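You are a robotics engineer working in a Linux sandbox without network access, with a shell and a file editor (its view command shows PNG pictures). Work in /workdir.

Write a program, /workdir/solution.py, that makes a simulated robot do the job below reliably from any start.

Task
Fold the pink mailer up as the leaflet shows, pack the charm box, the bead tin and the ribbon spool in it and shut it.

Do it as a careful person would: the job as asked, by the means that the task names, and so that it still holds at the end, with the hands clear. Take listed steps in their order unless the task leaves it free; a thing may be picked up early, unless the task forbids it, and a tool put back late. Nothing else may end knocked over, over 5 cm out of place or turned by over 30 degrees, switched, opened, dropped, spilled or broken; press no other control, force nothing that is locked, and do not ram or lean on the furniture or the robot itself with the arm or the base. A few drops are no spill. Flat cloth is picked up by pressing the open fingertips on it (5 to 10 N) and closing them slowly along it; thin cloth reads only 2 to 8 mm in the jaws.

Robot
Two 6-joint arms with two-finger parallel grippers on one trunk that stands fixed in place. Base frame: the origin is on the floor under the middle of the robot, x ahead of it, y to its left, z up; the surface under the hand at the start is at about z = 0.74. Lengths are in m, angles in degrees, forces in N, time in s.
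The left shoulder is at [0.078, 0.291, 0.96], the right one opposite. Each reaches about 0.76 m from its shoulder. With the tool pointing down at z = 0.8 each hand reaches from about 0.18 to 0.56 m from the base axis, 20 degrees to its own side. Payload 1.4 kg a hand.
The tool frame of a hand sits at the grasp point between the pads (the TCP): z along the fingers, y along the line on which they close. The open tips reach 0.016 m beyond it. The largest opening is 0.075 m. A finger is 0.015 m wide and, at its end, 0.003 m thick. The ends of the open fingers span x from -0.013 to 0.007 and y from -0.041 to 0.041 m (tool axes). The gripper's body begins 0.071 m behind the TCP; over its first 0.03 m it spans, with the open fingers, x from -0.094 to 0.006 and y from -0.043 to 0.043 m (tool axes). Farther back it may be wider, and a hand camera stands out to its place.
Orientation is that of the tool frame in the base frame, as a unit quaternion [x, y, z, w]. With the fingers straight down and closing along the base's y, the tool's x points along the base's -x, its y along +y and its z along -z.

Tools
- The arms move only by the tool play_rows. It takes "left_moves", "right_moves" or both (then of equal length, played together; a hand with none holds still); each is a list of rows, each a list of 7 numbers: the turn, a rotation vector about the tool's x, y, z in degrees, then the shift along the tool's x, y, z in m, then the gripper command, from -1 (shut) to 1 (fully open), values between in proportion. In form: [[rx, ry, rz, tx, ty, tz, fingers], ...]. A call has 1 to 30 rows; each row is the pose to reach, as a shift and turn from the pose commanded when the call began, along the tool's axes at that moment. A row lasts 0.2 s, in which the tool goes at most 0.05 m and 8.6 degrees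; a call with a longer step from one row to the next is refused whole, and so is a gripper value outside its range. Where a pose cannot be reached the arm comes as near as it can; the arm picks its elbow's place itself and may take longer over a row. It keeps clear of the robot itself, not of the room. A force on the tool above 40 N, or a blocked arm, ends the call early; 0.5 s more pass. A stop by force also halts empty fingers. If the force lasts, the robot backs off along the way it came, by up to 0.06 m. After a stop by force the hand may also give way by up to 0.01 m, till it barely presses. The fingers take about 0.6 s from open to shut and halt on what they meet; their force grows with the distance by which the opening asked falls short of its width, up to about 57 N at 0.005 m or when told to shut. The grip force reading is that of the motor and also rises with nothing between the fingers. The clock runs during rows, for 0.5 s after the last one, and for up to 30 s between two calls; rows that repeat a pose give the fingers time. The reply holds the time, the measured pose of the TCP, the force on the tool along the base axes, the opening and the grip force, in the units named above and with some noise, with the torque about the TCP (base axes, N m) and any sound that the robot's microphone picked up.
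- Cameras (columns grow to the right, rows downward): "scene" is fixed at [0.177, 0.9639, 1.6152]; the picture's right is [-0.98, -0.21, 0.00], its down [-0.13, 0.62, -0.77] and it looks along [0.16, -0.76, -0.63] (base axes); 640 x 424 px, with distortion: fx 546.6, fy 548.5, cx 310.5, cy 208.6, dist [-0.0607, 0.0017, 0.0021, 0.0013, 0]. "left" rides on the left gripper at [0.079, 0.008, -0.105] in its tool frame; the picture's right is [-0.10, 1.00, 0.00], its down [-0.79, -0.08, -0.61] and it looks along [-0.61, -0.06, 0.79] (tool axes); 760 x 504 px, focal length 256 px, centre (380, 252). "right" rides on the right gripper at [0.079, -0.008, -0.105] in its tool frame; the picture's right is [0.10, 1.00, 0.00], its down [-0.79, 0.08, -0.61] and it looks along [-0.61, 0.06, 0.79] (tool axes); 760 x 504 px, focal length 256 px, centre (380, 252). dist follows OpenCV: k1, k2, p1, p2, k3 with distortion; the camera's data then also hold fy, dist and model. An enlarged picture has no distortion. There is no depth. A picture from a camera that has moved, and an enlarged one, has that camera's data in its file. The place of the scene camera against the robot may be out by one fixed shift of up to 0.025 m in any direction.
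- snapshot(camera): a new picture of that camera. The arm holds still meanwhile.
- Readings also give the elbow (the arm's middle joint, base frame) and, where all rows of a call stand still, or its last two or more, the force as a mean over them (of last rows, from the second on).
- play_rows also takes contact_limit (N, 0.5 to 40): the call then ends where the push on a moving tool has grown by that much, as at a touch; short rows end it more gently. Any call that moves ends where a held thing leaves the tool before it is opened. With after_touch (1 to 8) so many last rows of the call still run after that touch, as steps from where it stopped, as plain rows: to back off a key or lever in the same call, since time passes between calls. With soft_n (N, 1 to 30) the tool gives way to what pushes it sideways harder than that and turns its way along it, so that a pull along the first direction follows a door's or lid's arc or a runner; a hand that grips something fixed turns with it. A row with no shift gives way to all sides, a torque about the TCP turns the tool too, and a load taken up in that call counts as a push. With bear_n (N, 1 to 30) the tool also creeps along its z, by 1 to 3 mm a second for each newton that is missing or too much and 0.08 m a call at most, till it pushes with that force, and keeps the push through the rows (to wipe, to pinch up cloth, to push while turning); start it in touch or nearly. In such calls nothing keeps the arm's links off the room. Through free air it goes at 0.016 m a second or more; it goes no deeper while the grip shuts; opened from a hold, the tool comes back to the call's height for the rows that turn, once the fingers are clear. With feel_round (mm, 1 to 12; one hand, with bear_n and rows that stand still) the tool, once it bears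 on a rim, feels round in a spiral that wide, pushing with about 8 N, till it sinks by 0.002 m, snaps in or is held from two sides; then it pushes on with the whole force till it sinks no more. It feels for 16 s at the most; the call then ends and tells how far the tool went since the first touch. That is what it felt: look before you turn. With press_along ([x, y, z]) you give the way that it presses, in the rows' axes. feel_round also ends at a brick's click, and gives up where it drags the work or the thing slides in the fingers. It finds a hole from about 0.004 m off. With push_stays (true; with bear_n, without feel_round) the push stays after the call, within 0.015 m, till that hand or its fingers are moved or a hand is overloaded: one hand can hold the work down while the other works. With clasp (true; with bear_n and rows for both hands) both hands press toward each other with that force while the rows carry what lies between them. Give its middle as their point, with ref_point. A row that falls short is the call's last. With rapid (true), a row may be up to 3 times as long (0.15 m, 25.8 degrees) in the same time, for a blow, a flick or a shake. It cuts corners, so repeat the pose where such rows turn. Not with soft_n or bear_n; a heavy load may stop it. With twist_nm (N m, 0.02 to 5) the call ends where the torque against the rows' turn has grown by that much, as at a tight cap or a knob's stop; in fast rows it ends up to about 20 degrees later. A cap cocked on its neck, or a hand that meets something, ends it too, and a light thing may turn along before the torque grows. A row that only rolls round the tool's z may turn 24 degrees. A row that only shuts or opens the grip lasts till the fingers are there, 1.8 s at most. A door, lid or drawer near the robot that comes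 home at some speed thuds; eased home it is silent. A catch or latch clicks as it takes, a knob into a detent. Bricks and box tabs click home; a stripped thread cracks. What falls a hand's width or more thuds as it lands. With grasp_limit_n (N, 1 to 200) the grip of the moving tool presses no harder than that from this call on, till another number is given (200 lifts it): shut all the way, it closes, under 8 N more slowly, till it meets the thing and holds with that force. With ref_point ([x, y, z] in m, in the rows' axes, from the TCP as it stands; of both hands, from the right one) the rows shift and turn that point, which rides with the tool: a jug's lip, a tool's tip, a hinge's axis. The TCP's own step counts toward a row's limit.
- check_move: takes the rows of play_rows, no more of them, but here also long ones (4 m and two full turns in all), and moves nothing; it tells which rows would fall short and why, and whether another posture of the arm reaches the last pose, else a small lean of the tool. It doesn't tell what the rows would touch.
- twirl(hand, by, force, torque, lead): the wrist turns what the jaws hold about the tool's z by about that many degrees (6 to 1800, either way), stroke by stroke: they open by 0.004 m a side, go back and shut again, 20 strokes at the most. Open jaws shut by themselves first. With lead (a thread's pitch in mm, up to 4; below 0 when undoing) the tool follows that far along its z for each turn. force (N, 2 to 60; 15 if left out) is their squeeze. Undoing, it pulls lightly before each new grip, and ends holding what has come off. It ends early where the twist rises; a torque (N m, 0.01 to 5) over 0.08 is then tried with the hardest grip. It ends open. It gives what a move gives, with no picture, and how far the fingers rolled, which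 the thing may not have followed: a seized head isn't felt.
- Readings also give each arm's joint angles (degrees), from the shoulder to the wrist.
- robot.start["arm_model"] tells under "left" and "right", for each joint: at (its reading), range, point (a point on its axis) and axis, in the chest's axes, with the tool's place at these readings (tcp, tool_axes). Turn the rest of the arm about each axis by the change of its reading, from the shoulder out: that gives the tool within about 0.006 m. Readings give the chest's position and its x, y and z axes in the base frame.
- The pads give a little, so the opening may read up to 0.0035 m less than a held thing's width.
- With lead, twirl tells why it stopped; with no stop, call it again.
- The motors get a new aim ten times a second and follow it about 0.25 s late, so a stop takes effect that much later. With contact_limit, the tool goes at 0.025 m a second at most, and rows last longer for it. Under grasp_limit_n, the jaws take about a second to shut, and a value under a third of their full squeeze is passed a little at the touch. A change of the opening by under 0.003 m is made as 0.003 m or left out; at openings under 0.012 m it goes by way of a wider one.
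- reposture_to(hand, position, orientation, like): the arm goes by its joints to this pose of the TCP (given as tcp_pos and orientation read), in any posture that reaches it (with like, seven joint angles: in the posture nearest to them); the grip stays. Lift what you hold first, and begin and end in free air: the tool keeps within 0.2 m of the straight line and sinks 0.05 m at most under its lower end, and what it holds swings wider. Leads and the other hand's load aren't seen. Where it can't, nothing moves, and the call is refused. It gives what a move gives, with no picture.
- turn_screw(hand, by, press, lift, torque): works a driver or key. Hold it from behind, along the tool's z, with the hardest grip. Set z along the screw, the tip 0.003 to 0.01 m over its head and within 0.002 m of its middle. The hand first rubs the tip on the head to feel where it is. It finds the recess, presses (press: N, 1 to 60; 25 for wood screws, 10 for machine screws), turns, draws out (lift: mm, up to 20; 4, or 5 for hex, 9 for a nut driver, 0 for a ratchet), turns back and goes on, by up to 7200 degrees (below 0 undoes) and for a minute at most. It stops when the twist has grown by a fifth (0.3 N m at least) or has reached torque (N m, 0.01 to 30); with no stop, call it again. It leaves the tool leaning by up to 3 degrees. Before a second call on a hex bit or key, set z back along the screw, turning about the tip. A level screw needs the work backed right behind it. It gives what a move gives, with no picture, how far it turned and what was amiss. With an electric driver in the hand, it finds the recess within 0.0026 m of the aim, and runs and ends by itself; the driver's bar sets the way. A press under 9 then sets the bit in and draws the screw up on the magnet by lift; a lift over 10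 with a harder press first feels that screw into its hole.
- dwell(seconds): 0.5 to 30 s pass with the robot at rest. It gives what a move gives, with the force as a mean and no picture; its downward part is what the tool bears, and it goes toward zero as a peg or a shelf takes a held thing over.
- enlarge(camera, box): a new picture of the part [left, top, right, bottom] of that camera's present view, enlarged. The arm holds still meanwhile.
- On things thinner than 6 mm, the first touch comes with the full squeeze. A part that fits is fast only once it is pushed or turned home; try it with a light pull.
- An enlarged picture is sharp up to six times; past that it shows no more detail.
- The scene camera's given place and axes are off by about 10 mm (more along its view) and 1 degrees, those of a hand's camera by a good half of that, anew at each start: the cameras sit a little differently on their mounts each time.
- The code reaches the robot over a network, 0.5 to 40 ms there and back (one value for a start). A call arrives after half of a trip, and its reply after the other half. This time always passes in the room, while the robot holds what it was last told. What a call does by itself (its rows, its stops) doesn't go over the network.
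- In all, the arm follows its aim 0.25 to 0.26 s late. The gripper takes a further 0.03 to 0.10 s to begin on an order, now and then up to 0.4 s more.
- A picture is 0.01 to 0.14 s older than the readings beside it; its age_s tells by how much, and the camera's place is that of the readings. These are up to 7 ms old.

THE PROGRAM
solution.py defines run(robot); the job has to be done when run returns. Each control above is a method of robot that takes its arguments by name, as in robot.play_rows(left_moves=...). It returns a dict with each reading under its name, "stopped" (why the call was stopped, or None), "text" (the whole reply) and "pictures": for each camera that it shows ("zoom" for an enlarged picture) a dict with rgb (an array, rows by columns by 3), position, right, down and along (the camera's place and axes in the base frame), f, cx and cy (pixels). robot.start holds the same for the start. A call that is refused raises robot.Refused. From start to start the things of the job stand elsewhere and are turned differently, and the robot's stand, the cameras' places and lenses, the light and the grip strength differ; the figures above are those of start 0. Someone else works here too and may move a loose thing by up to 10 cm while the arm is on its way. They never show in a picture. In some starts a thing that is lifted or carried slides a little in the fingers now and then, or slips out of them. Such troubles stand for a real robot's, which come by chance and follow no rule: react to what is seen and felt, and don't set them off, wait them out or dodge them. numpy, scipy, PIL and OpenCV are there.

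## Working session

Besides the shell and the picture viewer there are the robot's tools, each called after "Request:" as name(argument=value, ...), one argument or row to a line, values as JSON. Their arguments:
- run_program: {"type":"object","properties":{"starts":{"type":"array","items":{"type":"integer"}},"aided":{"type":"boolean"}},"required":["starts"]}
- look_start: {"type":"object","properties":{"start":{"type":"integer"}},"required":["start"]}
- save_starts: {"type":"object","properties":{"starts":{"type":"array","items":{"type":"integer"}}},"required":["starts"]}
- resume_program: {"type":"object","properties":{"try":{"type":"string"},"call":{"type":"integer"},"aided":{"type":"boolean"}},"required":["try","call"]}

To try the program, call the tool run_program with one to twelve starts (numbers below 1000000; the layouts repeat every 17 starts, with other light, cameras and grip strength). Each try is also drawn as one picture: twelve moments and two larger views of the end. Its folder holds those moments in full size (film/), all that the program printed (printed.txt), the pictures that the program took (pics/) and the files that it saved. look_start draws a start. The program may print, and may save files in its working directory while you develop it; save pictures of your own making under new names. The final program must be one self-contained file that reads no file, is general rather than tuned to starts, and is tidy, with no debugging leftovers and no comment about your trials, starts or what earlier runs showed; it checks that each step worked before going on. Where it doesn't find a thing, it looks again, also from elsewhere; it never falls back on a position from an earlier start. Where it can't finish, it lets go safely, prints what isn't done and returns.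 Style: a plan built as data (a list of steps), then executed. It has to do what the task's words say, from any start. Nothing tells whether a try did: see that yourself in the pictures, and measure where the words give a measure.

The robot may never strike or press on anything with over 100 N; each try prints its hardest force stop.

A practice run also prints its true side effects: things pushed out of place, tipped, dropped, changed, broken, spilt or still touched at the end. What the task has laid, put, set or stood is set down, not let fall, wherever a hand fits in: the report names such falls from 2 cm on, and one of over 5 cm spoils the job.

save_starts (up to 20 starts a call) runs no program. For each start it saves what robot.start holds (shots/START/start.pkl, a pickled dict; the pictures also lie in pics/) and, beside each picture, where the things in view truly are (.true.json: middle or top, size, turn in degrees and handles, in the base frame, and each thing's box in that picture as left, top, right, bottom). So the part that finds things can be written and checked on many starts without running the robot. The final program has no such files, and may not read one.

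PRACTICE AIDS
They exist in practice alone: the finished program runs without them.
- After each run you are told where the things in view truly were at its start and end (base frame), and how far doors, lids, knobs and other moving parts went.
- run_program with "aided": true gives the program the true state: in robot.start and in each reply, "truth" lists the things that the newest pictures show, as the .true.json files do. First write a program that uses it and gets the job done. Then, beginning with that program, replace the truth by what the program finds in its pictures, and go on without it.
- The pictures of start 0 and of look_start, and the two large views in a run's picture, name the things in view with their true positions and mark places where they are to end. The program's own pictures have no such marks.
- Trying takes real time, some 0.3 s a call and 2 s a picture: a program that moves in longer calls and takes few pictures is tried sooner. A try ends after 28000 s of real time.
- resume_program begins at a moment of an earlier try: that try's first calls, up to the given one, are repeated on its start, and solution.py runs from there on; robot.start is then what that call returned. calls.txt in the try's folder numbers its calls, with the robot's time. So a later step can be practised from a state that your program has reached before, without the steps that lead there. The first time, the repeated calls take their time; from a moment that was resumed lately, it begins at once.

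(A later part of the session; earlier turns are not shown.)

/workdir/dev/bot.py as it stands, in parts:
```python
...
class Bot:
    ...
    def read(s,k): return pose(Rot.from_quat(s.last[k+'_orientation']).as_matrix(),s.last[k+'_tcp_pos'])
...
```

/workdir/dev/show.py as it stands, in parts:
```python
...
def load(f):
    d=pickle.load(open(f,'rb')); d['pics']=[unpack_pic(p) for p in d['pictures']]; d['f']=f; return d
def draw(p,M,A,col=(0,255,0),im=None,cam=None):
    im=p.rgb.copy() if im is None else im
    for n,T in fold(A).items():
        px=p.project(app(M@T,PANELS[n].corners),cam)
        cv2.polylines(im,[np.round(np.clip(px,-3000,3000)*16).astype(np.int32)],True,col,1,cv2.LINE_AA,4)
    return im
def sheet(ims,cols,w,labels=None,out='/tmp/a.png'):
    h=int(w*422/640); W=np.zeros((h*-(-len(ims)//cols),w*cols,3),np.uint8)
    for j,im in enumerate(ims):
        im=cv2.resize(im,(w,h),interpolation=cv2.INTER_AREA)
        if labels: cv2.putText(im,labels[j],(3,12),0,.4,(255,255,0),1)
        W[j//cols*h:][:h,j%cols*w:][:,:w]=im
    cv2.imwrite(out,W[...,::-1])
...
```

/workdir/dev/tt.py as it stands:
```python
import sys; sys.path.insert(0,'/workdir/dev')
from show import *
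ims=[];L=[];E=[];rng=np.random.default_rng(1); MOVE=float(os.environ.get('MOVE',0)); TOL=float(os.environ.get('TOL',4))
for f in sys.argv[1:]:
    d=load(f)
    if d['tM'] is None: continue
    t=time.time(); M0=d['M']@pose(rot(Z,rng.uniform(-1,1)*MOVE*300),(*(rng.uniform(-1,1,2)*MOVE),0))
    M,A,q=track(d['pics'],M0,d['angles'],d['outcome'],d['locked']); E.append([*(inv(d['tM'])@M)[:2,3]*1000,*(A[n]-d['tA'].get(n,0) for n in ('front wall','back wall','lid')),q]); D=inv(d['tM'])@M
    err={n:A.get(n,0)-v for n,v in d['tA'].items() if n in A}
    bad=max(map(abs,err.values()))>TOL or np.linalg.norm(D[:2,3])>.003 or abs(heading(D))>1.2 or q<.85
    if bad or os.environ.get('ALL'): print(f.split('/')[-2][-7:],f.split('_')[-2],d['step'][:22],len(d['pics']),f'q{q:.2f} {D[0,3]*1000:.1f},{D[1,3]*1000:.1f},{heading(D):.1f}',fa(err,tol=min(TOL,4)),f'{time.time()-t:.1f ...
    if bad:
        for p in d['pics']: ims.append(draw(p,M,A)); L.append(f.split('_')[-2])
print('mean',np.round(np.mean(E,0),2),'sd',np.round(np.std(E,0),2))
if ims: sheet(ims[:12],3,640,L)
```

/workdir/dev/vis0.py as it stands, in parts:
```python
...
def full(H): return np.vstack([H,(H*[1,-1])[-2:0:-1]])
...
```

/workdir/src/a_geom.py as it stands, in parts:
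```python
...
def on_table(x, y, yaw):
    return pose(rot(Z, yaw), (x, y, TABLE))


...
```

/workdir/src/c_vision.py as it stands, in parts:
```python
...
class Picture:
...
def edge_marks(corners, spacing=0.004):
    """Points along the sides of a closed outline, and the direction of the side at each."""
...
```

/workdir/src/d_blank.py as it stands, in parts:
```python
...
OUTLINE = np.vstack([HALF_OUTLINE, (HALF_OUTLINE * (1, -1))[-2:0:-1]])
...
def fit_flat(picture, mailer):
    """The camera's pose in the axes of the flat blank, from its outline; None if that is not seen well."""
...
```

```bash
cd /workdir; cat src/c_vision.py src/d_blank.py; grep -A3 -B8 Trouble runs/084_start4/log.txt | cut -c1-220 | head -60
```

```text
# ---------------------------------------------------------------- pictures

class Picture:
    def __init__(self, data):
        self.rgb = np.asarray(data["rgb"])
        self.pose = pose(frame(data["along"], data["right"]), data["position"])
        self.focal = np.array([data["f"], data.get("fy", data["f"])])
        self.centre = np.array([data["cx"], data["cy"]])
        self.distortion = data.get("dist")
        smooth = cv2.GaussianBlur(self.rgb.astype(np.float32), (0, 0), 0.7)
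        self.light = smooth.mean(2)
        self.colour = smooth / self.white(smooth)
        self.shade = np.log(self.colour + 0.02)
        self.pinkness = self.colour @ np.float32([1, -2, 1])

    def white(self, smooth):
        """The colour of the table top, which is the commonest pale thing."""
        pixels = smooth[::4, ::4].reshape(-1, 3) + 1
        pale = pixels[(np.abs(np.log(pixels[:, 0] / pixels[:, 1]) - 0.05) < 0.15) & (pixels[:, 1] > 90)]
        if len(pale) < 200:
            return np.array([200.0, 190.0, 172.0], np.float32)
        return np.median(pale[pale[:, 1] >= np.median(pale[:, 1])], axis=0)

    def card(self):
        """From 1 where it is pink to -1 where it is not; 0 where it is dark, as the robot's hands are."""
        vote = np.clip((self.shade @ np.float32([1, -2, 1]) - 0.18) / 0.07, -1, 1)
        return np.where((vote < 0) & (self.shade[..., 1] < -0.75) | (self.shade[..., 0] < -1.7), 0, vote)

    def pale(self):
        red, green, blue = np.moveaxis(self.shade, 2, 0)
        return (np.abs(red - green) < 0.12) & (np.abs(blue - green) < 0.2) & (green > -0.6)

    def project(self, points, camera=None):
        """Pixels of points; those behind the camera come out far off the picture."""
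        local = app(inv(self.pose if camera is None else camera), points)
        x, y = np.moveaxis(local[..., :2] / np.maximum(local[..., 2:], 1e-4), -1, 0)
        if self.distortion is not None:
            k1, k2, p1, p2, k3 = self.distortion
            r = np.minimum(x * x + y * y, 1.0)
            scale = 1 + r * (k1 + r * (k2 + r * k3))
            x, y = x * scale + 2 * p1 * x * y + p2 * (r + 2 * x * x), y * scale + 2 * p2 * x * y + p1 * (r + 2 * y * y)
        return self.centre + self.focal * np.stack([x, y], -1)

    def points(self, pixels, depth, aside=0.0):
        """The points at this depth behind pixels of a picture without distortion, shifted aside along its axes."""
        return app(self.pose, np.c_[(pixels - self.centre) / self.focal * depth + aside, depth])

    def from_above(self, image, T, xs, ys):
        """The image spread over the grid xs, ys of the plane z = 0 of the pose T; zero outside the view."""
        grid = np.stack([*np.meshgrid(xs, ys), np.zeros((len(ys), len(xs)))], -1)
        pixels = np.clip(self.project(app(T, grid)), -50, 5000).astype(np.float32)
        return cv2.remap(image.astype(np.float32), pixels, None, cv2.INTER_LINEAR)


def find_fingertips(pictures):
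    """Directions to both fingertips in the camera's axes, from enlarged pictures with different backgrounds."""
    light = np.max([p.light / np.percentile(p.light, 70) for p in pictures], axis=0)
    dark = light < (np.percentile(light, 5) + np.percentile(light, 50)) / 2
    count, labels, stats, _ = cv2.connectedComponentsWithStats(dark.astype(np.uint8))
    fingers = sorted(range(1, count), key=lambda i: -stats[i, cv2.CC_STAT_AREA])[:2]
    if len(fingers) < 2 or min(stats[fingers, cv2.CC_STAT_AREA]) < 1500:
        raise Trouble("a hand's camera does not show its fingertips")
    focal, centre, tips = pictures[0].focal, pictures[0].centre, []
    for finger in fingers:
        rows, columns = np.nonzero(labels == finger)
        tip = np.array([columns[rows < rows.min() + 0.006 * focal[0]].mean(), rows.min()])
        tips.append((tip - centre) / focal)
    return np.array(sorted(tips, key=lambda tip: tip[0]))


def edge_marks(corners, spacing=0.004):
    """Points along the sides of a closed outline, and the direction of the side at each."""
    points, directions = [], []
    for a, b in zip(corners, np.roll(corners, -1, axis=0)):
        length = np.linalg.norm(b - a)
        if length >= 0.005:
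            count = max(1, int((length - 0.003) / spacing))
            along = 0.0015 + (np.arange(count) + 0.5) / count * (length - 0.003)
            points += [a + (b - a) * t / length for t in along]
            directions += [(b - a) / length] * count
    return np.array(points), np.array(directions)


def across_edges(picture, points, directions, outward, camera=None):
    """The pixels of edge points, and the outward normal of the edge at each."""
    pixels = picture.project(points, camera)
    tangent = picture.project(points + 1e-4 * directions, camera) - pixels
    normals = tangent[:, ::-1] * (-1, 1) / (np.linalg.norm(tangent, axis=1, keepdims=True) + 1e-12)
    return pixels, normals * np.sign(((picture.project(points + 1e-4 * outward, camera) - pixels) * normals).sum(1, keepdims=True))


def profiles(image, pixels, normals, offsets):
    """The image's values at these offsets along each normal; not a number outside the picture."""
    return map_coordinates(image, np.moveaxis(pixels[:, None] + normals[:, None] * offsets[:, None], -1, 0)[::-1], order=1, cval=np.nan)


def summit(rows):
    """For each row: the index of its highest value, between the samples, and that value."""
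    rows = np.nan_to_num(rows, nan=-1.0)
    index, best = np.arange(len(rows)), rows[:, 1:-1].argmax(1) + 1
    before, peak, after = (rows[index, best + k] for k in (-1, 0, 1))
    return best + np.clip(0.5 * (before - after) / np.minimum(before - 2 * peak + after, -1e-6), -1, 1), peak


def pink_ends(picture, pixels, normals, reach):
    """Search along each normal for the end of the pink against something light: whether it is found, and how far out."""
    pinkness = profiles(picture.pinkness, pixels, normals, np.arange(-reach - 2, reach + 2.1, 0.5))
    index, drop = summit(pinkness[:, :-6] - pinkness[:, 6:])
    offsets = 0.5 * index - reach - 0.5
    behind = profiles(picture.colour[..., 1], pixels + normals * offsets[:, None], normals, np.array([4.0]))[:, 0]
    return (drop > 0.1) & (behind > 0.45), offsets


# ---------------------------------------------------------------- the flat blank

HALF_OUTLINE = np.array([
    (-110, 0), (-111.5, 5.4), (-115.3, 9.3), (-120.8, 10.8), (-120.8, 90), (-118.7, 90), (-116.8, 118.5), (-103, 143.4),
    (-65.4, 143.4), (-61.4, 139), (-59.8, 139), (-59.8, 156.3), (-55.9, 156.3), (-52.8, 222.3), (52.8, 222.3),
    (55.9, 156.3), (59.8, 156.3), (59.8, 139), (61.4, 139), (65.4, 143.4), (103, 143.4), (116.8, 118.5), (118.7, 90),
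    (120.8, 90), (122.5, 82), (127.2, 96.8), (137.6, 110.4), (153.2, 123.5), (171.4, 134.7), (209.4, 134.7),
    (227.6, 82.3), (234.8, 82.3), (234.8, 76.8), (272.2, 76.6), (280.8, 73.3), (288.3, 65.6), (291, 56.8), (291, 0)]) / 1000
OUTLINE = np.vstack([HALF_OUTLINE, (HALF_OUTLINE * (1, -1))[-2:0:-1]])


def match_outline(pictures, vote, outline, yaws):
    """The pose on the table at which the outline best encloses the votes for it, and how well it does (up to 1)."""
    cell = 0.005
    xs, ys = np.arange(-0.2, 1.1, cell), np.arange(-0.9, 0.8, cell)
    votes = np.clip(sum(p.from_above(vote(p), on_table(0, 0, 0), xs, ys) for p in pictures), -1, 1)
    half, best = int(np.linalg.norm(outline, axis=1).max() / cell) + 8, (-1, None)
    for yaw in yaws:
        shape = np.zeros((2 * half + 1, 2 * half + 1), np.float32)
        cv2.fillPoly(shape, [np.round(outline @ rot(Z, yaw)[:2, :2].T / cell + half).astype(np.int32)], 1)
        pattern = 2 * shape - cv2.dilate(shape, np.ones((13, 13)))
        _, score, _, (i, j) = cv2.minMaxLoc(cv2.matchTemplate(votes, pattern, cv2.TM_CCORR) / np.abs(pattern).sum())
        if score > best[0]:
            best = score, on_table(xs[i + half], ys[j + half], yaw)
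    return best[1], best[0]


def find_blank(pictures):
    return match_outline(pictures, Picture.card, OUTLINE, range(-180, 180, 3))


def fit_flat(picture, mailer):
    """The camera's pose in the axes of the flat blank, from its outline; None if that is not seen well."""
    points, directions = edge_marks(np.c_[OUTLINE, np.full(len(OUTLINE), CARD)])
    outward, camera = np.cross(Z, directions), inv(mailer) @ picture.pose
    for reach in (45, 45, 35, 25, 18, 12, 6, 4, 3):
        pixels, normals = across_edges(picture, points, directions, outward, camera)
        found, offsets = pink_ends(picture, pixels, normals, reach)
        edges = pixels + normals * offsets[:, None]

        def misses(v):
            across = ((picture.project(points[found], camera @ nudge(v)) - edges[found]) * normals[found]).sum(1)
            return np.r_[across, v * (0.5, 0.5, 0.5, 0.03, 0.03, 0.03)]

        fit = least_squares(misses, np.zeros(6), loss="cauchy", f_scale=reach / 5, x_scale=(1, 1, 1, 4, 4, 4), max_nfev=25)
        camera = camera @ nudge(fit.x)
    return camera if (np.abs(fit.fun[:-6]) < 0.7).sum() > 140 else None


# ---------------------------------------------------------------- calibration

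TIP_BOX = [260, 150, 500, 290]
TIP_OPENING = 0.06
TIP_MARKS = np.array([(0.004, side * (TIP_OPENING / 2 + 0.0015), 0.016) for side in (-1, 1)])


def viewing_poses(arm, mailer, count):
    """Varied poses low over the blank from which the hand's camera sees it, in an order that is short to travel."""
    draw, poses = np.random.default_rng(0).uniform, []
    for _ in range(4000):
        T = downward(app(mailer, draw((-0.12, -0.2, 0.07), (0.15, 0.2, 0.15))), *draw((-90, -15, -40), (90, 35, 40)))
        camera, sight = app(T, (0.079, 0, -0.105)), T[:3, :3] @ (-0.4, 0, 0.9)
        seen = camera + sight * (TABLE - camera[2]) / sight[2]
        clear = min(camera[0], app(T, (-0.044, 0, -0.2))[0]) > 0.21
        if clear and np.linalg.norm(seen - app(mailer, (0.04, 0, 0))) < 0.13 and arm.room(T) > 10:
            poses.append(T)
        if len(poses) == count:
            break
    ordered = [arm.aim]
    while poses:
        ordered.append(poses.pop(np.argmin([np.dot(apart(ordered[-1], T), (1, 0.004)) for T in poses])))
    return ordered[1:]


def calibrate(rig, side, mailer, count=14):
    """Fit the arm and its camera to views of the flat blank. Returns the blank's pose, as fitted along with them."""
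    arm, views, close_ups = rig.arms[side], [], []
    for i, T in enumerate(viewing_poses(arm, mailer, count)):
        rig.go(side, T, opening=TIP_OPENING, linger=2)
        camera = fit_flat(rig.look(side), mailer)
        if camera is not None:
            views.append((arm.q, arm.trailing, arm.weight(arm.q), camera))
        if i % 4 == 1:
            close_ups.append(rig.look(side, TIP_BOX))
    if len(views) < count / 2:
        raise Trouble(f"the {side} camera does not see the blank well")
    tips = find_fingertips(close_ups)
    marks = TIP_MARKS + np.outer((-0.5, 0.5), Y) * (rig.width(side) - TIP_OPENING)

    def blank(v):
        return mailer @ nudge((0, 0, v[-3], v[-2], v[-1], 0))

    def misses(v):
        arm.calibrate(v[:-3] * SPREAD)
        rows = []
        for q, trailing, weight, camera in views:
            error = inv(arm.true_pose(q, trailing, weight)) @ blank(v) @ camera @ inv(arm.mount)
            rows += [error[:3, 3] / 0.0007, np.degrees(rotvec(error[:3, :3])) / 0.12]
        local = app(inv(arm.mount), marks)
        rows.append((local[:, :2] / local[:, 2:] - tips).ravel() / 0.001)
        return np.concatenate(rows + [v[:-3], v[-3:] * ((0.1, 0.01, 0.01) if side == "right" else (10, 5, 5))])

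    fit = least_squares(misses, np.r_[arm.values / SPREAD, 0, 0, 0], method="lm", max_nfev=300)
    fit = least_squares(misses, fit.x, loss="soft_l1", f_scale=1.5, max_nfev=8)
    arm.calibrate(fit.x[:-3] * SPREAD)
    rig.misfit = np.sqrt(np.mean(fit.fun ** 2))
    if rig.misfit > 5:
        arm.calibrate(0 * SPREAD)
        raise Trouble("the views of the blank do not agree")
    return blank(fit.x)


134 pin_back_wall:56 r[101 -17 3] e[3 2 0] f[0.2 0 -2] w0.0 |-0,-0,0 t0 
136 pin_back_wall:57 r[101 -19 0] e[4 4 3] f[0.1 0.3 -20] w0.0 |-0,-0,0 t0 
138 pry:72           l[-112 57 107] e[0 -2 0] f[-0.1 0.2 0.4] w50.3 |-0,0,-0 t0 
140 pry:73           l[-104 53 10] e[1 2 -1] f[-0.4 0.5 0.7] w50.3 |-0,-0,0 t0 
142 pry:74           l[-105 54 1] e[3 1 1] f[-0 0.3 -1.4] w50.3 |-0,-0,0 t0 
144 pry:75           l[-98 57 1] e[1 -1 2] f[2.3 0.3 -0.6] w50.5 |-0,-0,0 t0 
146 pry:76           l[-97 58 1] e[0 -2 2] f[5.5 -0.2 -3.2] w50.5 |-0,-0,0 t0 
147 pry:78           l[-97 58 1] e[0 -2 2] f[5.5 -0.2 -3.2] w50.5 |-0,-0,0 t0 
Trouble as it went to pry the front of the blank up: left hand would fall short: row 12 (row 12: the arm would meet the other arm; short by 0.01 m and 1.0 degrees; no clear posture reaches the last pose from here; it doe
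149 stand_off:176    l[-98 55 1] e[1 2 -1] f[0.6 -0.1 -0.8] w50.5 |-0,-0,0 t0 
151 stand_off:176    l[-100 57 1] e[2 1 -1] f[0.6 -0.3 -0.9] w65.5 |-0,-0,0 t0 
153 stand_off:176    l[-107 78 103] e[3 0 4] f[-0.5 0.5 1.6] w65.5 |-0,-0,0 t0 
--
168 pin_back_wall:56 r[102 -17 3] e[3 2 0] f[0.3 0 -2.3] w0.0 |-0,-0,0 t0 
170 pin_back_wall:57 r[101 -18 0] e[3 3 3] f[0.2 0.3 -20.3] w0.0 |-0,-0,0 t0 
172 pry:72           l[-113 57 105] e[1 -2 1] f[-0.3 0.4 0.7] w49.6 |-0,-1,0 t0 
174 pry:73           l[-104 53 10] e[0 3 -2] f[-0.3 0.4 0.2] w49.6 |-0,-1,-0 t0 
176 pry:74           l[-106 55 1] e[3 1 1] f[0.1 0.2 -1.6] w49.6 |-0,-1,-0 t0 
178 pry:75           l[-98 56 1] e[1 -1 2] f[2.6 -0 -1.2] w49.8 |-0,-1,-0 t0 
180 pry:76           l[-96 59 1] e[-1 -4 2] f[7.4 -0.8 -4.2] w50.0 |-0,-1,-0 t0 
181 pry:78           l[-96 59 1] e[-1 -4 2] f[7.4 -0.8 -4.2] w50.0 |-0,-1,-0 t0 
Trouble as it went to pry the front of the blank up: left hand would fall short: row 12 (row 12: the arm would meet the other arm; short by 0.005 m and 0.0 degrees; no clear posture reaches the last pose from here; it do
183 stand_off:176    l[-98 55 2] e[2 4 -1] f[0.3 0.2 -0.3] w50.2 |-0,-1,-0 t0 
185 stand_off:176    l[-99 57 2] e[3 2 -1] f[0.4 -0.1 -0.5] w65.2 |-0,-1,-0 t0 
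187 stand_off:176    l[-106 78 105] e[3 0 3] f[0 0.1 0.7] w65.2 |-0,-1,-0 t0 
```

```bash
cd /workdir; ls runs/084_start14/pics | head -30 | tr '\n' ' '; cat runs/084_start14/pics/$(ls runs/084_start14/pics | grep json | sed -n 6p) | head -c 700; cat dev/show.py; cat src/e_track.py
```

```text
000_left.json 000_left.png 000_right.json 000_right.png 000_scene.json 000_scene.png 003_left.json 003_left.png 004_right.json 004_right.png 005_scene.json 005_scene.png 010_right.json 010_right.png 014_right.json 014_right.png 015_zoom.json 015_zoom.png 018_right.json 018_right.png 021_right.json 021_right.png 025_right.json 025_right.png 028_right.json 028_right.png 029_zoom.json 029_zoom.png 033_right.json 033_right.png {"position": [-0.0283, -0.9277, 1.6263], "right": [0.9244, -0.3814, 0.0], "down": [-0.2373, -0.5751, -0.7829], "along": [0.2986, 0.7237, -0.6221], "f": 546.6, "cx": 310.5, "cy": 208.6, "fy": 548.5, "dist": [-0.0607, 0.0017, 0.0021, 0.0013, 0], "model": "radial", "age_s": 0.027}import sys; sys.path.insert(0,'/workdir/dev')
from dv import *
def load(f):
    d=pickle.load(open(f,'rb')); d['pics']=[unpack_pic(p) for p in d['pictures']]; d['f']=f; return d
def draw(p,M,A,col=(0,255,0),im=None,cam=None):
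    im=p.rgb.copy() if im is None else im
    for n,T in fold(A).items():
        px=p.project(app(M@T,PANELS[n].corners),cam)
        cv2.polylines(im,[np.round(np.clip(px,-3000,3000)*16).astype(np.int32)],True,col,1,cv2.LINE_AA,4)
    return im
def sheet(ims,cols,w,labels=None,out='/tmp/a.png'):
    h=int(w*422/640); W=np.zeros((h*-(-len(ims)//cols),w*cols,3),np.uint8)
    for j,im in enumerate(ims):
        im=cv2.resize(im,(w,h),interpolation=cv2.INTER_AREA)
        if labels: cv2.putText(im,labels[j],(3,12),0,.4,(255,255,0),1)
        W[j//cols*h:][:h,j%cols*w:][:,:w]=im
    cv2.imwrite(out,W[...,::-1])
if __name__=='__main__':
    ims=[];L=[]
    for f in sys.argv[4:]:
        d=load(f)
        for p in d['pics']:
            ims.append(draw(p,d['tM'],d['tA']) if sys.argv[3]=='t' else p.rgb); L.append(f.split('_')[-2]+' '+d['step'][:28])
    sheet(ims,int(sys.argv[1]),int(sys.argv[2]),L)
# ---------------------------------------------------------------- following the mailer as it is folded

NAMES = list(PANELS)
CORNERS = np.array([np.pad(panel.corners, ((0, 8 - len(panel.corners)), (0, 0)), "edge") for panel in PANELS.values()])
INWARD = np.cross(Z, np.roll(CORNERS, -1, axis=1) - CORNERS)
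MARKS = [edge_marks(panel.corners, 0.006) for panel in PANELS.values()]
MARK_POINTS, MARK_DIRECTIONS = (np.vstack(part) for part in zip(*MARKS))
MARK_PANELS = np.repeat(range(len(NAMES)), [len(points) for points, _ in MARKS])


def hangs_from(name, crease):
    return name is not None and (name == crease or hangs_from(PANELS[name].parent, crease))


HANGS_FROM = np.array([[hangs_from(name, crease) for crease in NAMES] for name in NAMES])


class Shape:
    """A state of the mailer. While it is tipped, its back wall lies on the table."""

    def __init__(self, M, angles):
        self.M, self.angles = M, {name: angles.get(name, 0.0) for name in NAMES[1:]}
        self.tipped = angles.get("tipped", 0) > 0
        self.angles["tipped"] = max(self.angles["back wall"], 1e-3) * self.tipped
        self.poses = M @ np.array(list(fold(self.angles).values()))

    def bent(self, changes):
        return Shape(self.M, {**self.angles, **changes})

    def moved(self, x, y, yaw):
        other = copy(self)
        other.M = self.M @ pose(rot(Z, yaw), (x, y, 0))
        other.poses = other.M @ inv(self.M) @ self.poses
        return other

    def first_hit(self, eye, points):
        """For the line of sight through each point: the first panel on it, and how far behind the point that is."""
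        turns = self.poses[:, :3, :3]
        eyes, rays = (eye - self.poses[:, None, :3, 3]) @ turns, (points - eye) @ turns
        share = -eyes[..., 2] / (rays[..., 2] + 1e-12)
        sides = (eyes + share[..., None] * rays) @ INWARD.transpose(0, 2, 1) - (CORNERS * INWARD).sum(2)[:, None]
        share = np.where((sides >= 0).all(2) & (share > 0), share, np.inf)
        return share.argmin(0), (share.min(0) - 1) * np.linalg.norm(points - eye, axis=1)

    def edges(self, picture):
        """The edge points that the camera should see: panel, place, pixel, outward normal, and whether no card is behind."""
        eye, turns, origins = picture.pose[:3, 3], self.poses[MARK_PANELS, :3, :3], self.poses[MARK_PANELS, :3, 3]
        faces = turns[..., 2] * np.sign(((eye - origins) * turns[..., 2]).sum(1, keepdims=True))
        points = np.einsum("nij,nj->ni", turns, MARK_POINTS) + origins + faces * CARD / 2
        directions = np.einsum("nij,nj->ni", turns, MARK_DIRECTIONS)
        outward = np.cross(points - eye, directions)
        outward *= np.sign((outward * np.cross(directions, turns[..., 2])).sum(1, keepdims=True))
        outward /= np.linalg.norm(outward, axis=1, keepdims=True) + 1e-12
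        beside, gap = self.first_hit(eye, points + 0.003 * outward)
        level = (np.abs((self.poses[beside, :3, 2] * faces).sum(1)) > 0.85) & (gap < 0.015)
        pixels, normals = across_edges(picture, points, directions, outward)
        shown = ((pixels > 4) & (pixels < np.array(picture.light.shape[::-1]) - 5)).all(1)
        shown &= (self.first_hit(eye, points)[1] > -0.002) & ~level & (gap > -0.004)
        return MARK_PANELS[shown], points[shown], pixels[shown], normals[shown], np.isinf(gap[shown])

    def twists(self, panels, points):
        """How fast the points move with each of: x and y (mm), the heading and the creases' angles (degrees)."""
        axes, pivots, carried = -self.poses[:, :3, 1], self.poses[:, :3, 3], HANGS_FROM[panels] * 1.0
        axes[0], pivots = Z, np.vstack([self.M[:3, 3], pivots[1:]])
        carried[:, NAMES.index("back wall")] -= self.tipped
        turns = np.cross(axes, points[:, None] - pivots) * carried[..., None] * np.pi / 180
        return np.concatenate([np.broadcast_to(self.M[:3, :2].T / 1000, (len(points), 2, 3)), turns], axis=1)


class View:
    """A picture, made ready to be compared with shapes of the mailer that lie about at M."""

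    def __init__(self, picture, M):
        self.picture, self.card = picture, picture.card().astype(np.float32)
        self.small = cv2.resize(self.card, None, fx=0.5, fy=0.5, interpolation=cv2.INTER_AREA)
        self.scale = picture.focal[0] / max(app(inv(picture.pose), app(M, 0.04 * Z))[2], 0.1)   # pixels to the metre

    def cover(self, shape):
        """Square centimetres of pink within the shape's silhouette, less those of other colours."""
        corners = self.picture.project(CORNERS @ shape.poses[:, :3, :3].transpose(0, 2, 1) + shape.poses[:, None, :3, 3])
        mask = np.zeros(self.small.shape, np.uint8)
        for polygon in np.round(np.clip(corners - 0.5, -4000, 4000) * 4).astype(np.int32):
            cv2.fillConvexPoly(mask, polygon, 1, shift=3)
        return self.small[mask > 0].sum() * (200 / self.scale) ** 2

    def contrast(self, pixels, normals, reach):
        """The change of shade across each normal, at offsets up to reach; none where a dark hand may be in the way."""
        offsets = np.arange(-reach - 1.5, reach + 1.6, 0.5)
        shade = profiles(self.picture.shade[..., 1], pixels, normals, offsets)
        known = profiles(self.card, pixels, normals, np.array([-3.0, 3.0])).any(1)
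        return np.abs(shade[:, 4:] - shade[:, :-4]), known

    def support(self, shape):
        """The cover, and the centimetres of the shape's edges that show in the picture less those that do not."""
        _, _, pixels, normals, _ = shape.edges(self.picture)
        contrast, known = self.contrast(pixels, normals, 1)
        return self.cover(shape) + 0.6 * (np.clip(np.nan_to_num(contrast).max(1)[known] / 0.12, 0, 1) - 0.55).sum()

    def agreement(self, shape, slack):
        """For each point of the silhouette that can be judged, whether the pink ends within the slack of it."""
        _, points, pixels, normals, outer = shape.edges(self.picture)
        depth = app(inv(self.picture.pose), points)[:, 2:]
        inside, outside = profiles(self.card, pixels, normals * self.picture.focal[0] / depth, np.array([-slack, slack]))[outer].T
        within, beyond = (shape.first_hit(self.picture.pose[:3, 3], self.picture.points(pixels, depth, normals * s))[1][outer]
                          for s in (-slack, slack))
        judged = (np.abs(inside) > 0.5) & (np.abs(outside) > 0.5) & np.isfinite(within) & np.isinf(beyond)
        return (inside > outside)[judged] & (inside * outside < 0)[judged]

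    def misses(self, shape, reach):
        """How far (mm) the picture's edges lie from the shape's, and how that changes with the shape."""
        panels, points, pixels, normals, outer = shape.edges(self.picture)
        span = max(2, round(reach * self.scale))
        found, offsets = pink_ends(self.picture, pixels, normals, span)
        if reach < 0.006:
            contrast, known = self.contrast(pixels, normals, span)
            index, peak = summit(contrast)
            found, offsets = np.where(outer, found, known & (peak > 0.08)), np.where(outer, offsets, 0.5 * index - span - 0.5)
        else:
            found &= outer
        slopes = np.stack([((self.picture.project(points + 1e-4 * axis) - pixels) * normals).sum(1) for axis in (X, Y, Z)], 1) / 1e-4
        size = np.linalg.norm(slopes, axis=1) / 1000 + 1e-9
        return (offsets / size)[found], np.einsum("nki,ni->nk", shape.twists(panels, points), slopes / size[:, None])[found]


def refine(views, shape, leeway, reaches):
    """Draw the shape's edges on to those in the pictures. Each of its measures may change by about its leeway,
    and each camera may see it a little off."""
    count, leeway = len(leeway), np.r_[leeway, np.tile((1.5, 1.5, 0.3), len(views))]
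    change = np.zeros(len(leeway))
    for reach in reaches:
        parts = [view.misses(shape.moved(*off / (1000, 1000, 1)), reach) for view, off in zip(views, change[count:].reshape(-1, 3))]
        misses, slopes = (np.concatenate(part) for part in zip(*parts))
        slopes = np.c_[slopes, block_diag(*(own[:, :3] for _, own in parts))]
        step, noise = np.zeros(len(leeway)), 1.5 + 300 * reach
        for _ in range(5):
            weighted = slopes.T / (noise ** 2 + 9 * (misses - slopes @ step) ** 2)
            step = np.linalg.solve(weighted @ slopes + np.diag(leeway ** -2.0), weighted @ misses - change / leeway ** 2)
        change += step
        shape = shape.moved(*step[:3] / (1000, 1000, 1)).bent({n: shape.angles[n] + d for n, d in zip(NAMES[1:], step[3:])})
    return shape


def settle(views, shape, steps):
    """Shift and turn the shape, by ever smaller steps, for as long as it covers more pink."""
    def cover(shape):
        return sum(view.cover(shape) for view in views)

    for step in steps:
        for _ in range(8):
            best = max([shape] + [shape.moved(*way * (step, step, 400 * step)) for way in np.r_[np.eye(3), -np.eye(3)]], key=cover)
            if best is shape:
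                break
            shape = best
    return shape


def track(pictures, M, angles, outcome, locked):
    """The mailer's pose and angles, and the share of its silhouette that the pictures bear out.
    It was last at M with these angles; since then the creases in outcome were meant to take the angles given there.
    Locked creases stay as they are."""
    views, meant = [View(picture, M) for picture in pictures], {**angles, **outcome}
    free = [name for name in NAMES[1:] if name not in locked]
    creases = [name for name in free if name in outcome]
    leeway = np.array([15, 15, 6] + [10 if name in creases else 4 if name in free else 0.01 for name in NAMES[1:]])

    def merit(shape):
        return sum(view.support(shape) for view in views) - 0.1 * sum(abs(shape.angles[n] - meant.get(n, 0)) for n in NAMES[1:])

    def agreement(shape):
        agreed = np.concatenate([view.agreement(shape, 0.006) for view in views])
        return agreed.sum() / (len(agreed) + 2)

    def fitted(shape, creases):
        shape = settle(views, shape, (0.016, 0.008, 0.004))
        for name in creases:
            ends = angles.get(name, 0), meant.get(name, 0)
            shape = max([shape] + [shape.bent({name: a}) for a in np.arange(min(ends) - 20, max(ends) + 32, 4)], key=merit)
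        return refine(views, shape, leeway, (0.02, 0.012, 0.008, 0.005, 0.004, 0.003, 0.003))

    starts = [Shape(M, meant), Shape(M, angles)][:1 + bool(outcome)]
    best = max((fitted(shape, creases) for shape in starts), key=merit)
    if agreement(best) < 0.8:
        grid = list(product(*[np.linspace(-0.12, 0.12, 9)] * 2, range(-45, 46, 15)))
        starts = [max((shape.moved(*way) for way in grid), key=lambda s: sum(view.cover(s) for view in views)) for shape in starts]
        best = max([best] + [fitted(shape, creases) for shape in starts], key=merit)
    if agreement(best) < 0.85:
        best = max(best, fitted(best, free), key=merit)
    return best.M, best.angles, agreement(best)


def in_place(picture, M, angles):
    agreed = View(picture, M).agreement(Shape(M, angles), 0.008)
    return (~agreed).sum() < 4 + 0.25 * len(agreed)
```

```bash
cd /workdir; export OMP_NUM_THREADS=1; cat > /tmp/ff.py <<'E'
import sys; sys.path.insert(0,'/workdir/dev'); sys.argv[0]='tt.py'
from show import *
import json
def lp(f):
    d=json.load(open(f[:-3]+'json')); d['rgb']=cv2.imread(f)[...,::-1].copy(); return Picture(d)
F=[f for f in sorted(glob.glob('/workdir/runs/084_start14/pics/0*_right.png')) if 8<int(f.split('/')[-1][:3])<54]
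M=on_table(.26,-.1,-36); ims=[];L=[]
for f in F:
    p=lp(f); c=fit_flat(p,M); c2=fit_flat(p,on_table(.282,-.114,-36.9))
    im=draw(p,M,{})
    if c2 is not None: draw(p,np.eye(4),{},(0,0,255),im,c2)
    ims.append(im); L.append(f'{c is not None} {c2 is not None}')
print(L); sheet(ims,4,380,L)
E
python3 /tmp/ff.py
```

```text
['True True', 'True True', 'False False', 'True True', 'False False', 'False False', 'True True', 'True True', 'False False', 'False False', 'False False', 'False False']
```

View /tmp/a.png

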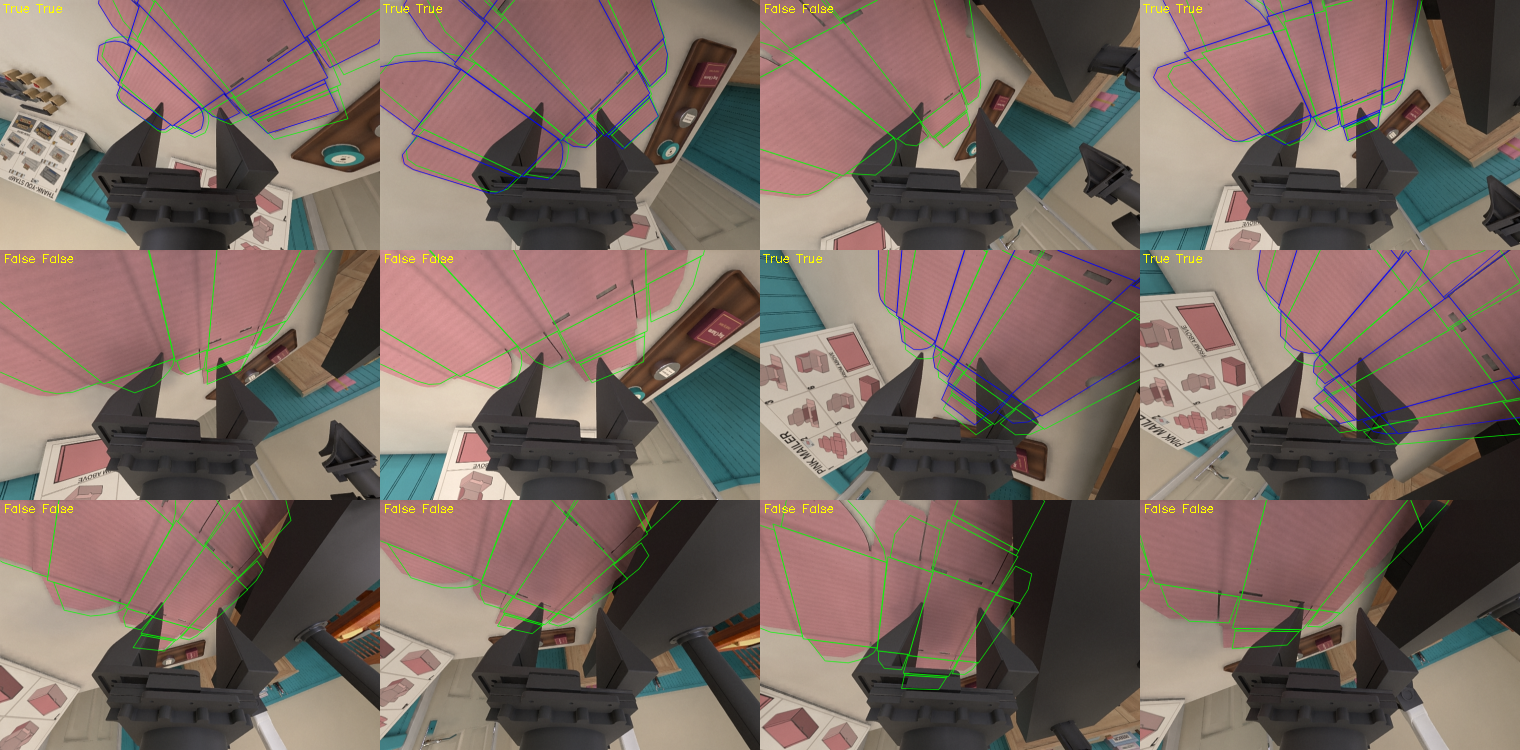

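```bash
cd /workdir; export OMP_NUM_THREADS=1; cat > /tmp/ff.py <<'E'
import sys; sys.path.insert(0,'/workdir/dev'); sys.argv[0]='tt.py'
from show import *
import json
def lp(f):
    d=json.load(open(f[:-3]+'json')); d['rgb']=cv2.imread(f)[...,::-1].copy(); return Picture(d)
src=open('/workdir/src/d_blank.py').read().replace('return camera if (np.abs(fit.fun[:-6]) < 0.7).sum() > 140 else None','return (np.abs(fit.fun[:-6]) < 0.7).sum()')
exec(src)
pts=edge_marks(np.c_[OUTLINE, np.full(len(OUTLINE), CARD)])[0]; print(len(pts))
for r,M in (('14',on_table(.282,-.114,-36.9)),('0',on_table(.296,-.156,-8)),('4',on_table(.441,-.286,-29))):
  F=[f for f in sorted(glob.glob(f'/workdir/runs/084_start{r}/pics/*_right.png')+glob.glob(f'/workdir/runs/084_start{r}/pics/*_left.png')) if 8<int(f.split('/')[-1][:3])<(54 if r=='14' else 102)]
  o=[]
  for f in F:
    p=lp(f); W=app(M,pts); l=app(inv(p.pose),W); xy=l[:,:2]/np.maximum(l[:,2:],1e-4)
    vis=(np.abs(xy)<(1.45,.95)).all(1)&((xy[:,1]<0.1)|(np.abs(xy[:,0])>.6))
    o.append((int(vis.sum()),int(fit_flat(p,M))))
  print(r,sorted(o))
E
python3 /tmp/ff.py
```

```text
374
14 [(118, 139), (119, 146), (121, 87), (127, 150), (146, 166), (151, 88), (157, 137), (165, 133), (173, 125), (200, 135), (203, 192), (229, 194)]
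0 [(123, 168), (130, 134), (139, 157), (142, 151), (144, 172), (158, 146), (171, 184), (174, 208), (177, 178), (178, 175), (182, 222), (183, 214), (187, 259), (195, 195), (197, 173), (210, 245), (212, 218), (213, 182), (215, 267), (217, 210), (228, 221), (229, 233), (254, 217), (259, 250), (275, 285)]
4 [(122, 156), (143, 171), (153, 172), (156, 196), (164, 206), (165, 190), (172, 208), (178, 225), (183, 146), (191, 172), (193, 220), (193, 234), (203, 188), (207, 219), (210, 190), (215, 191), (235, 196), (235, 223), (239, 222), (257, 286), (263, 284), (275, 207), (275, 274), (350, 291), (374, 276)]
```

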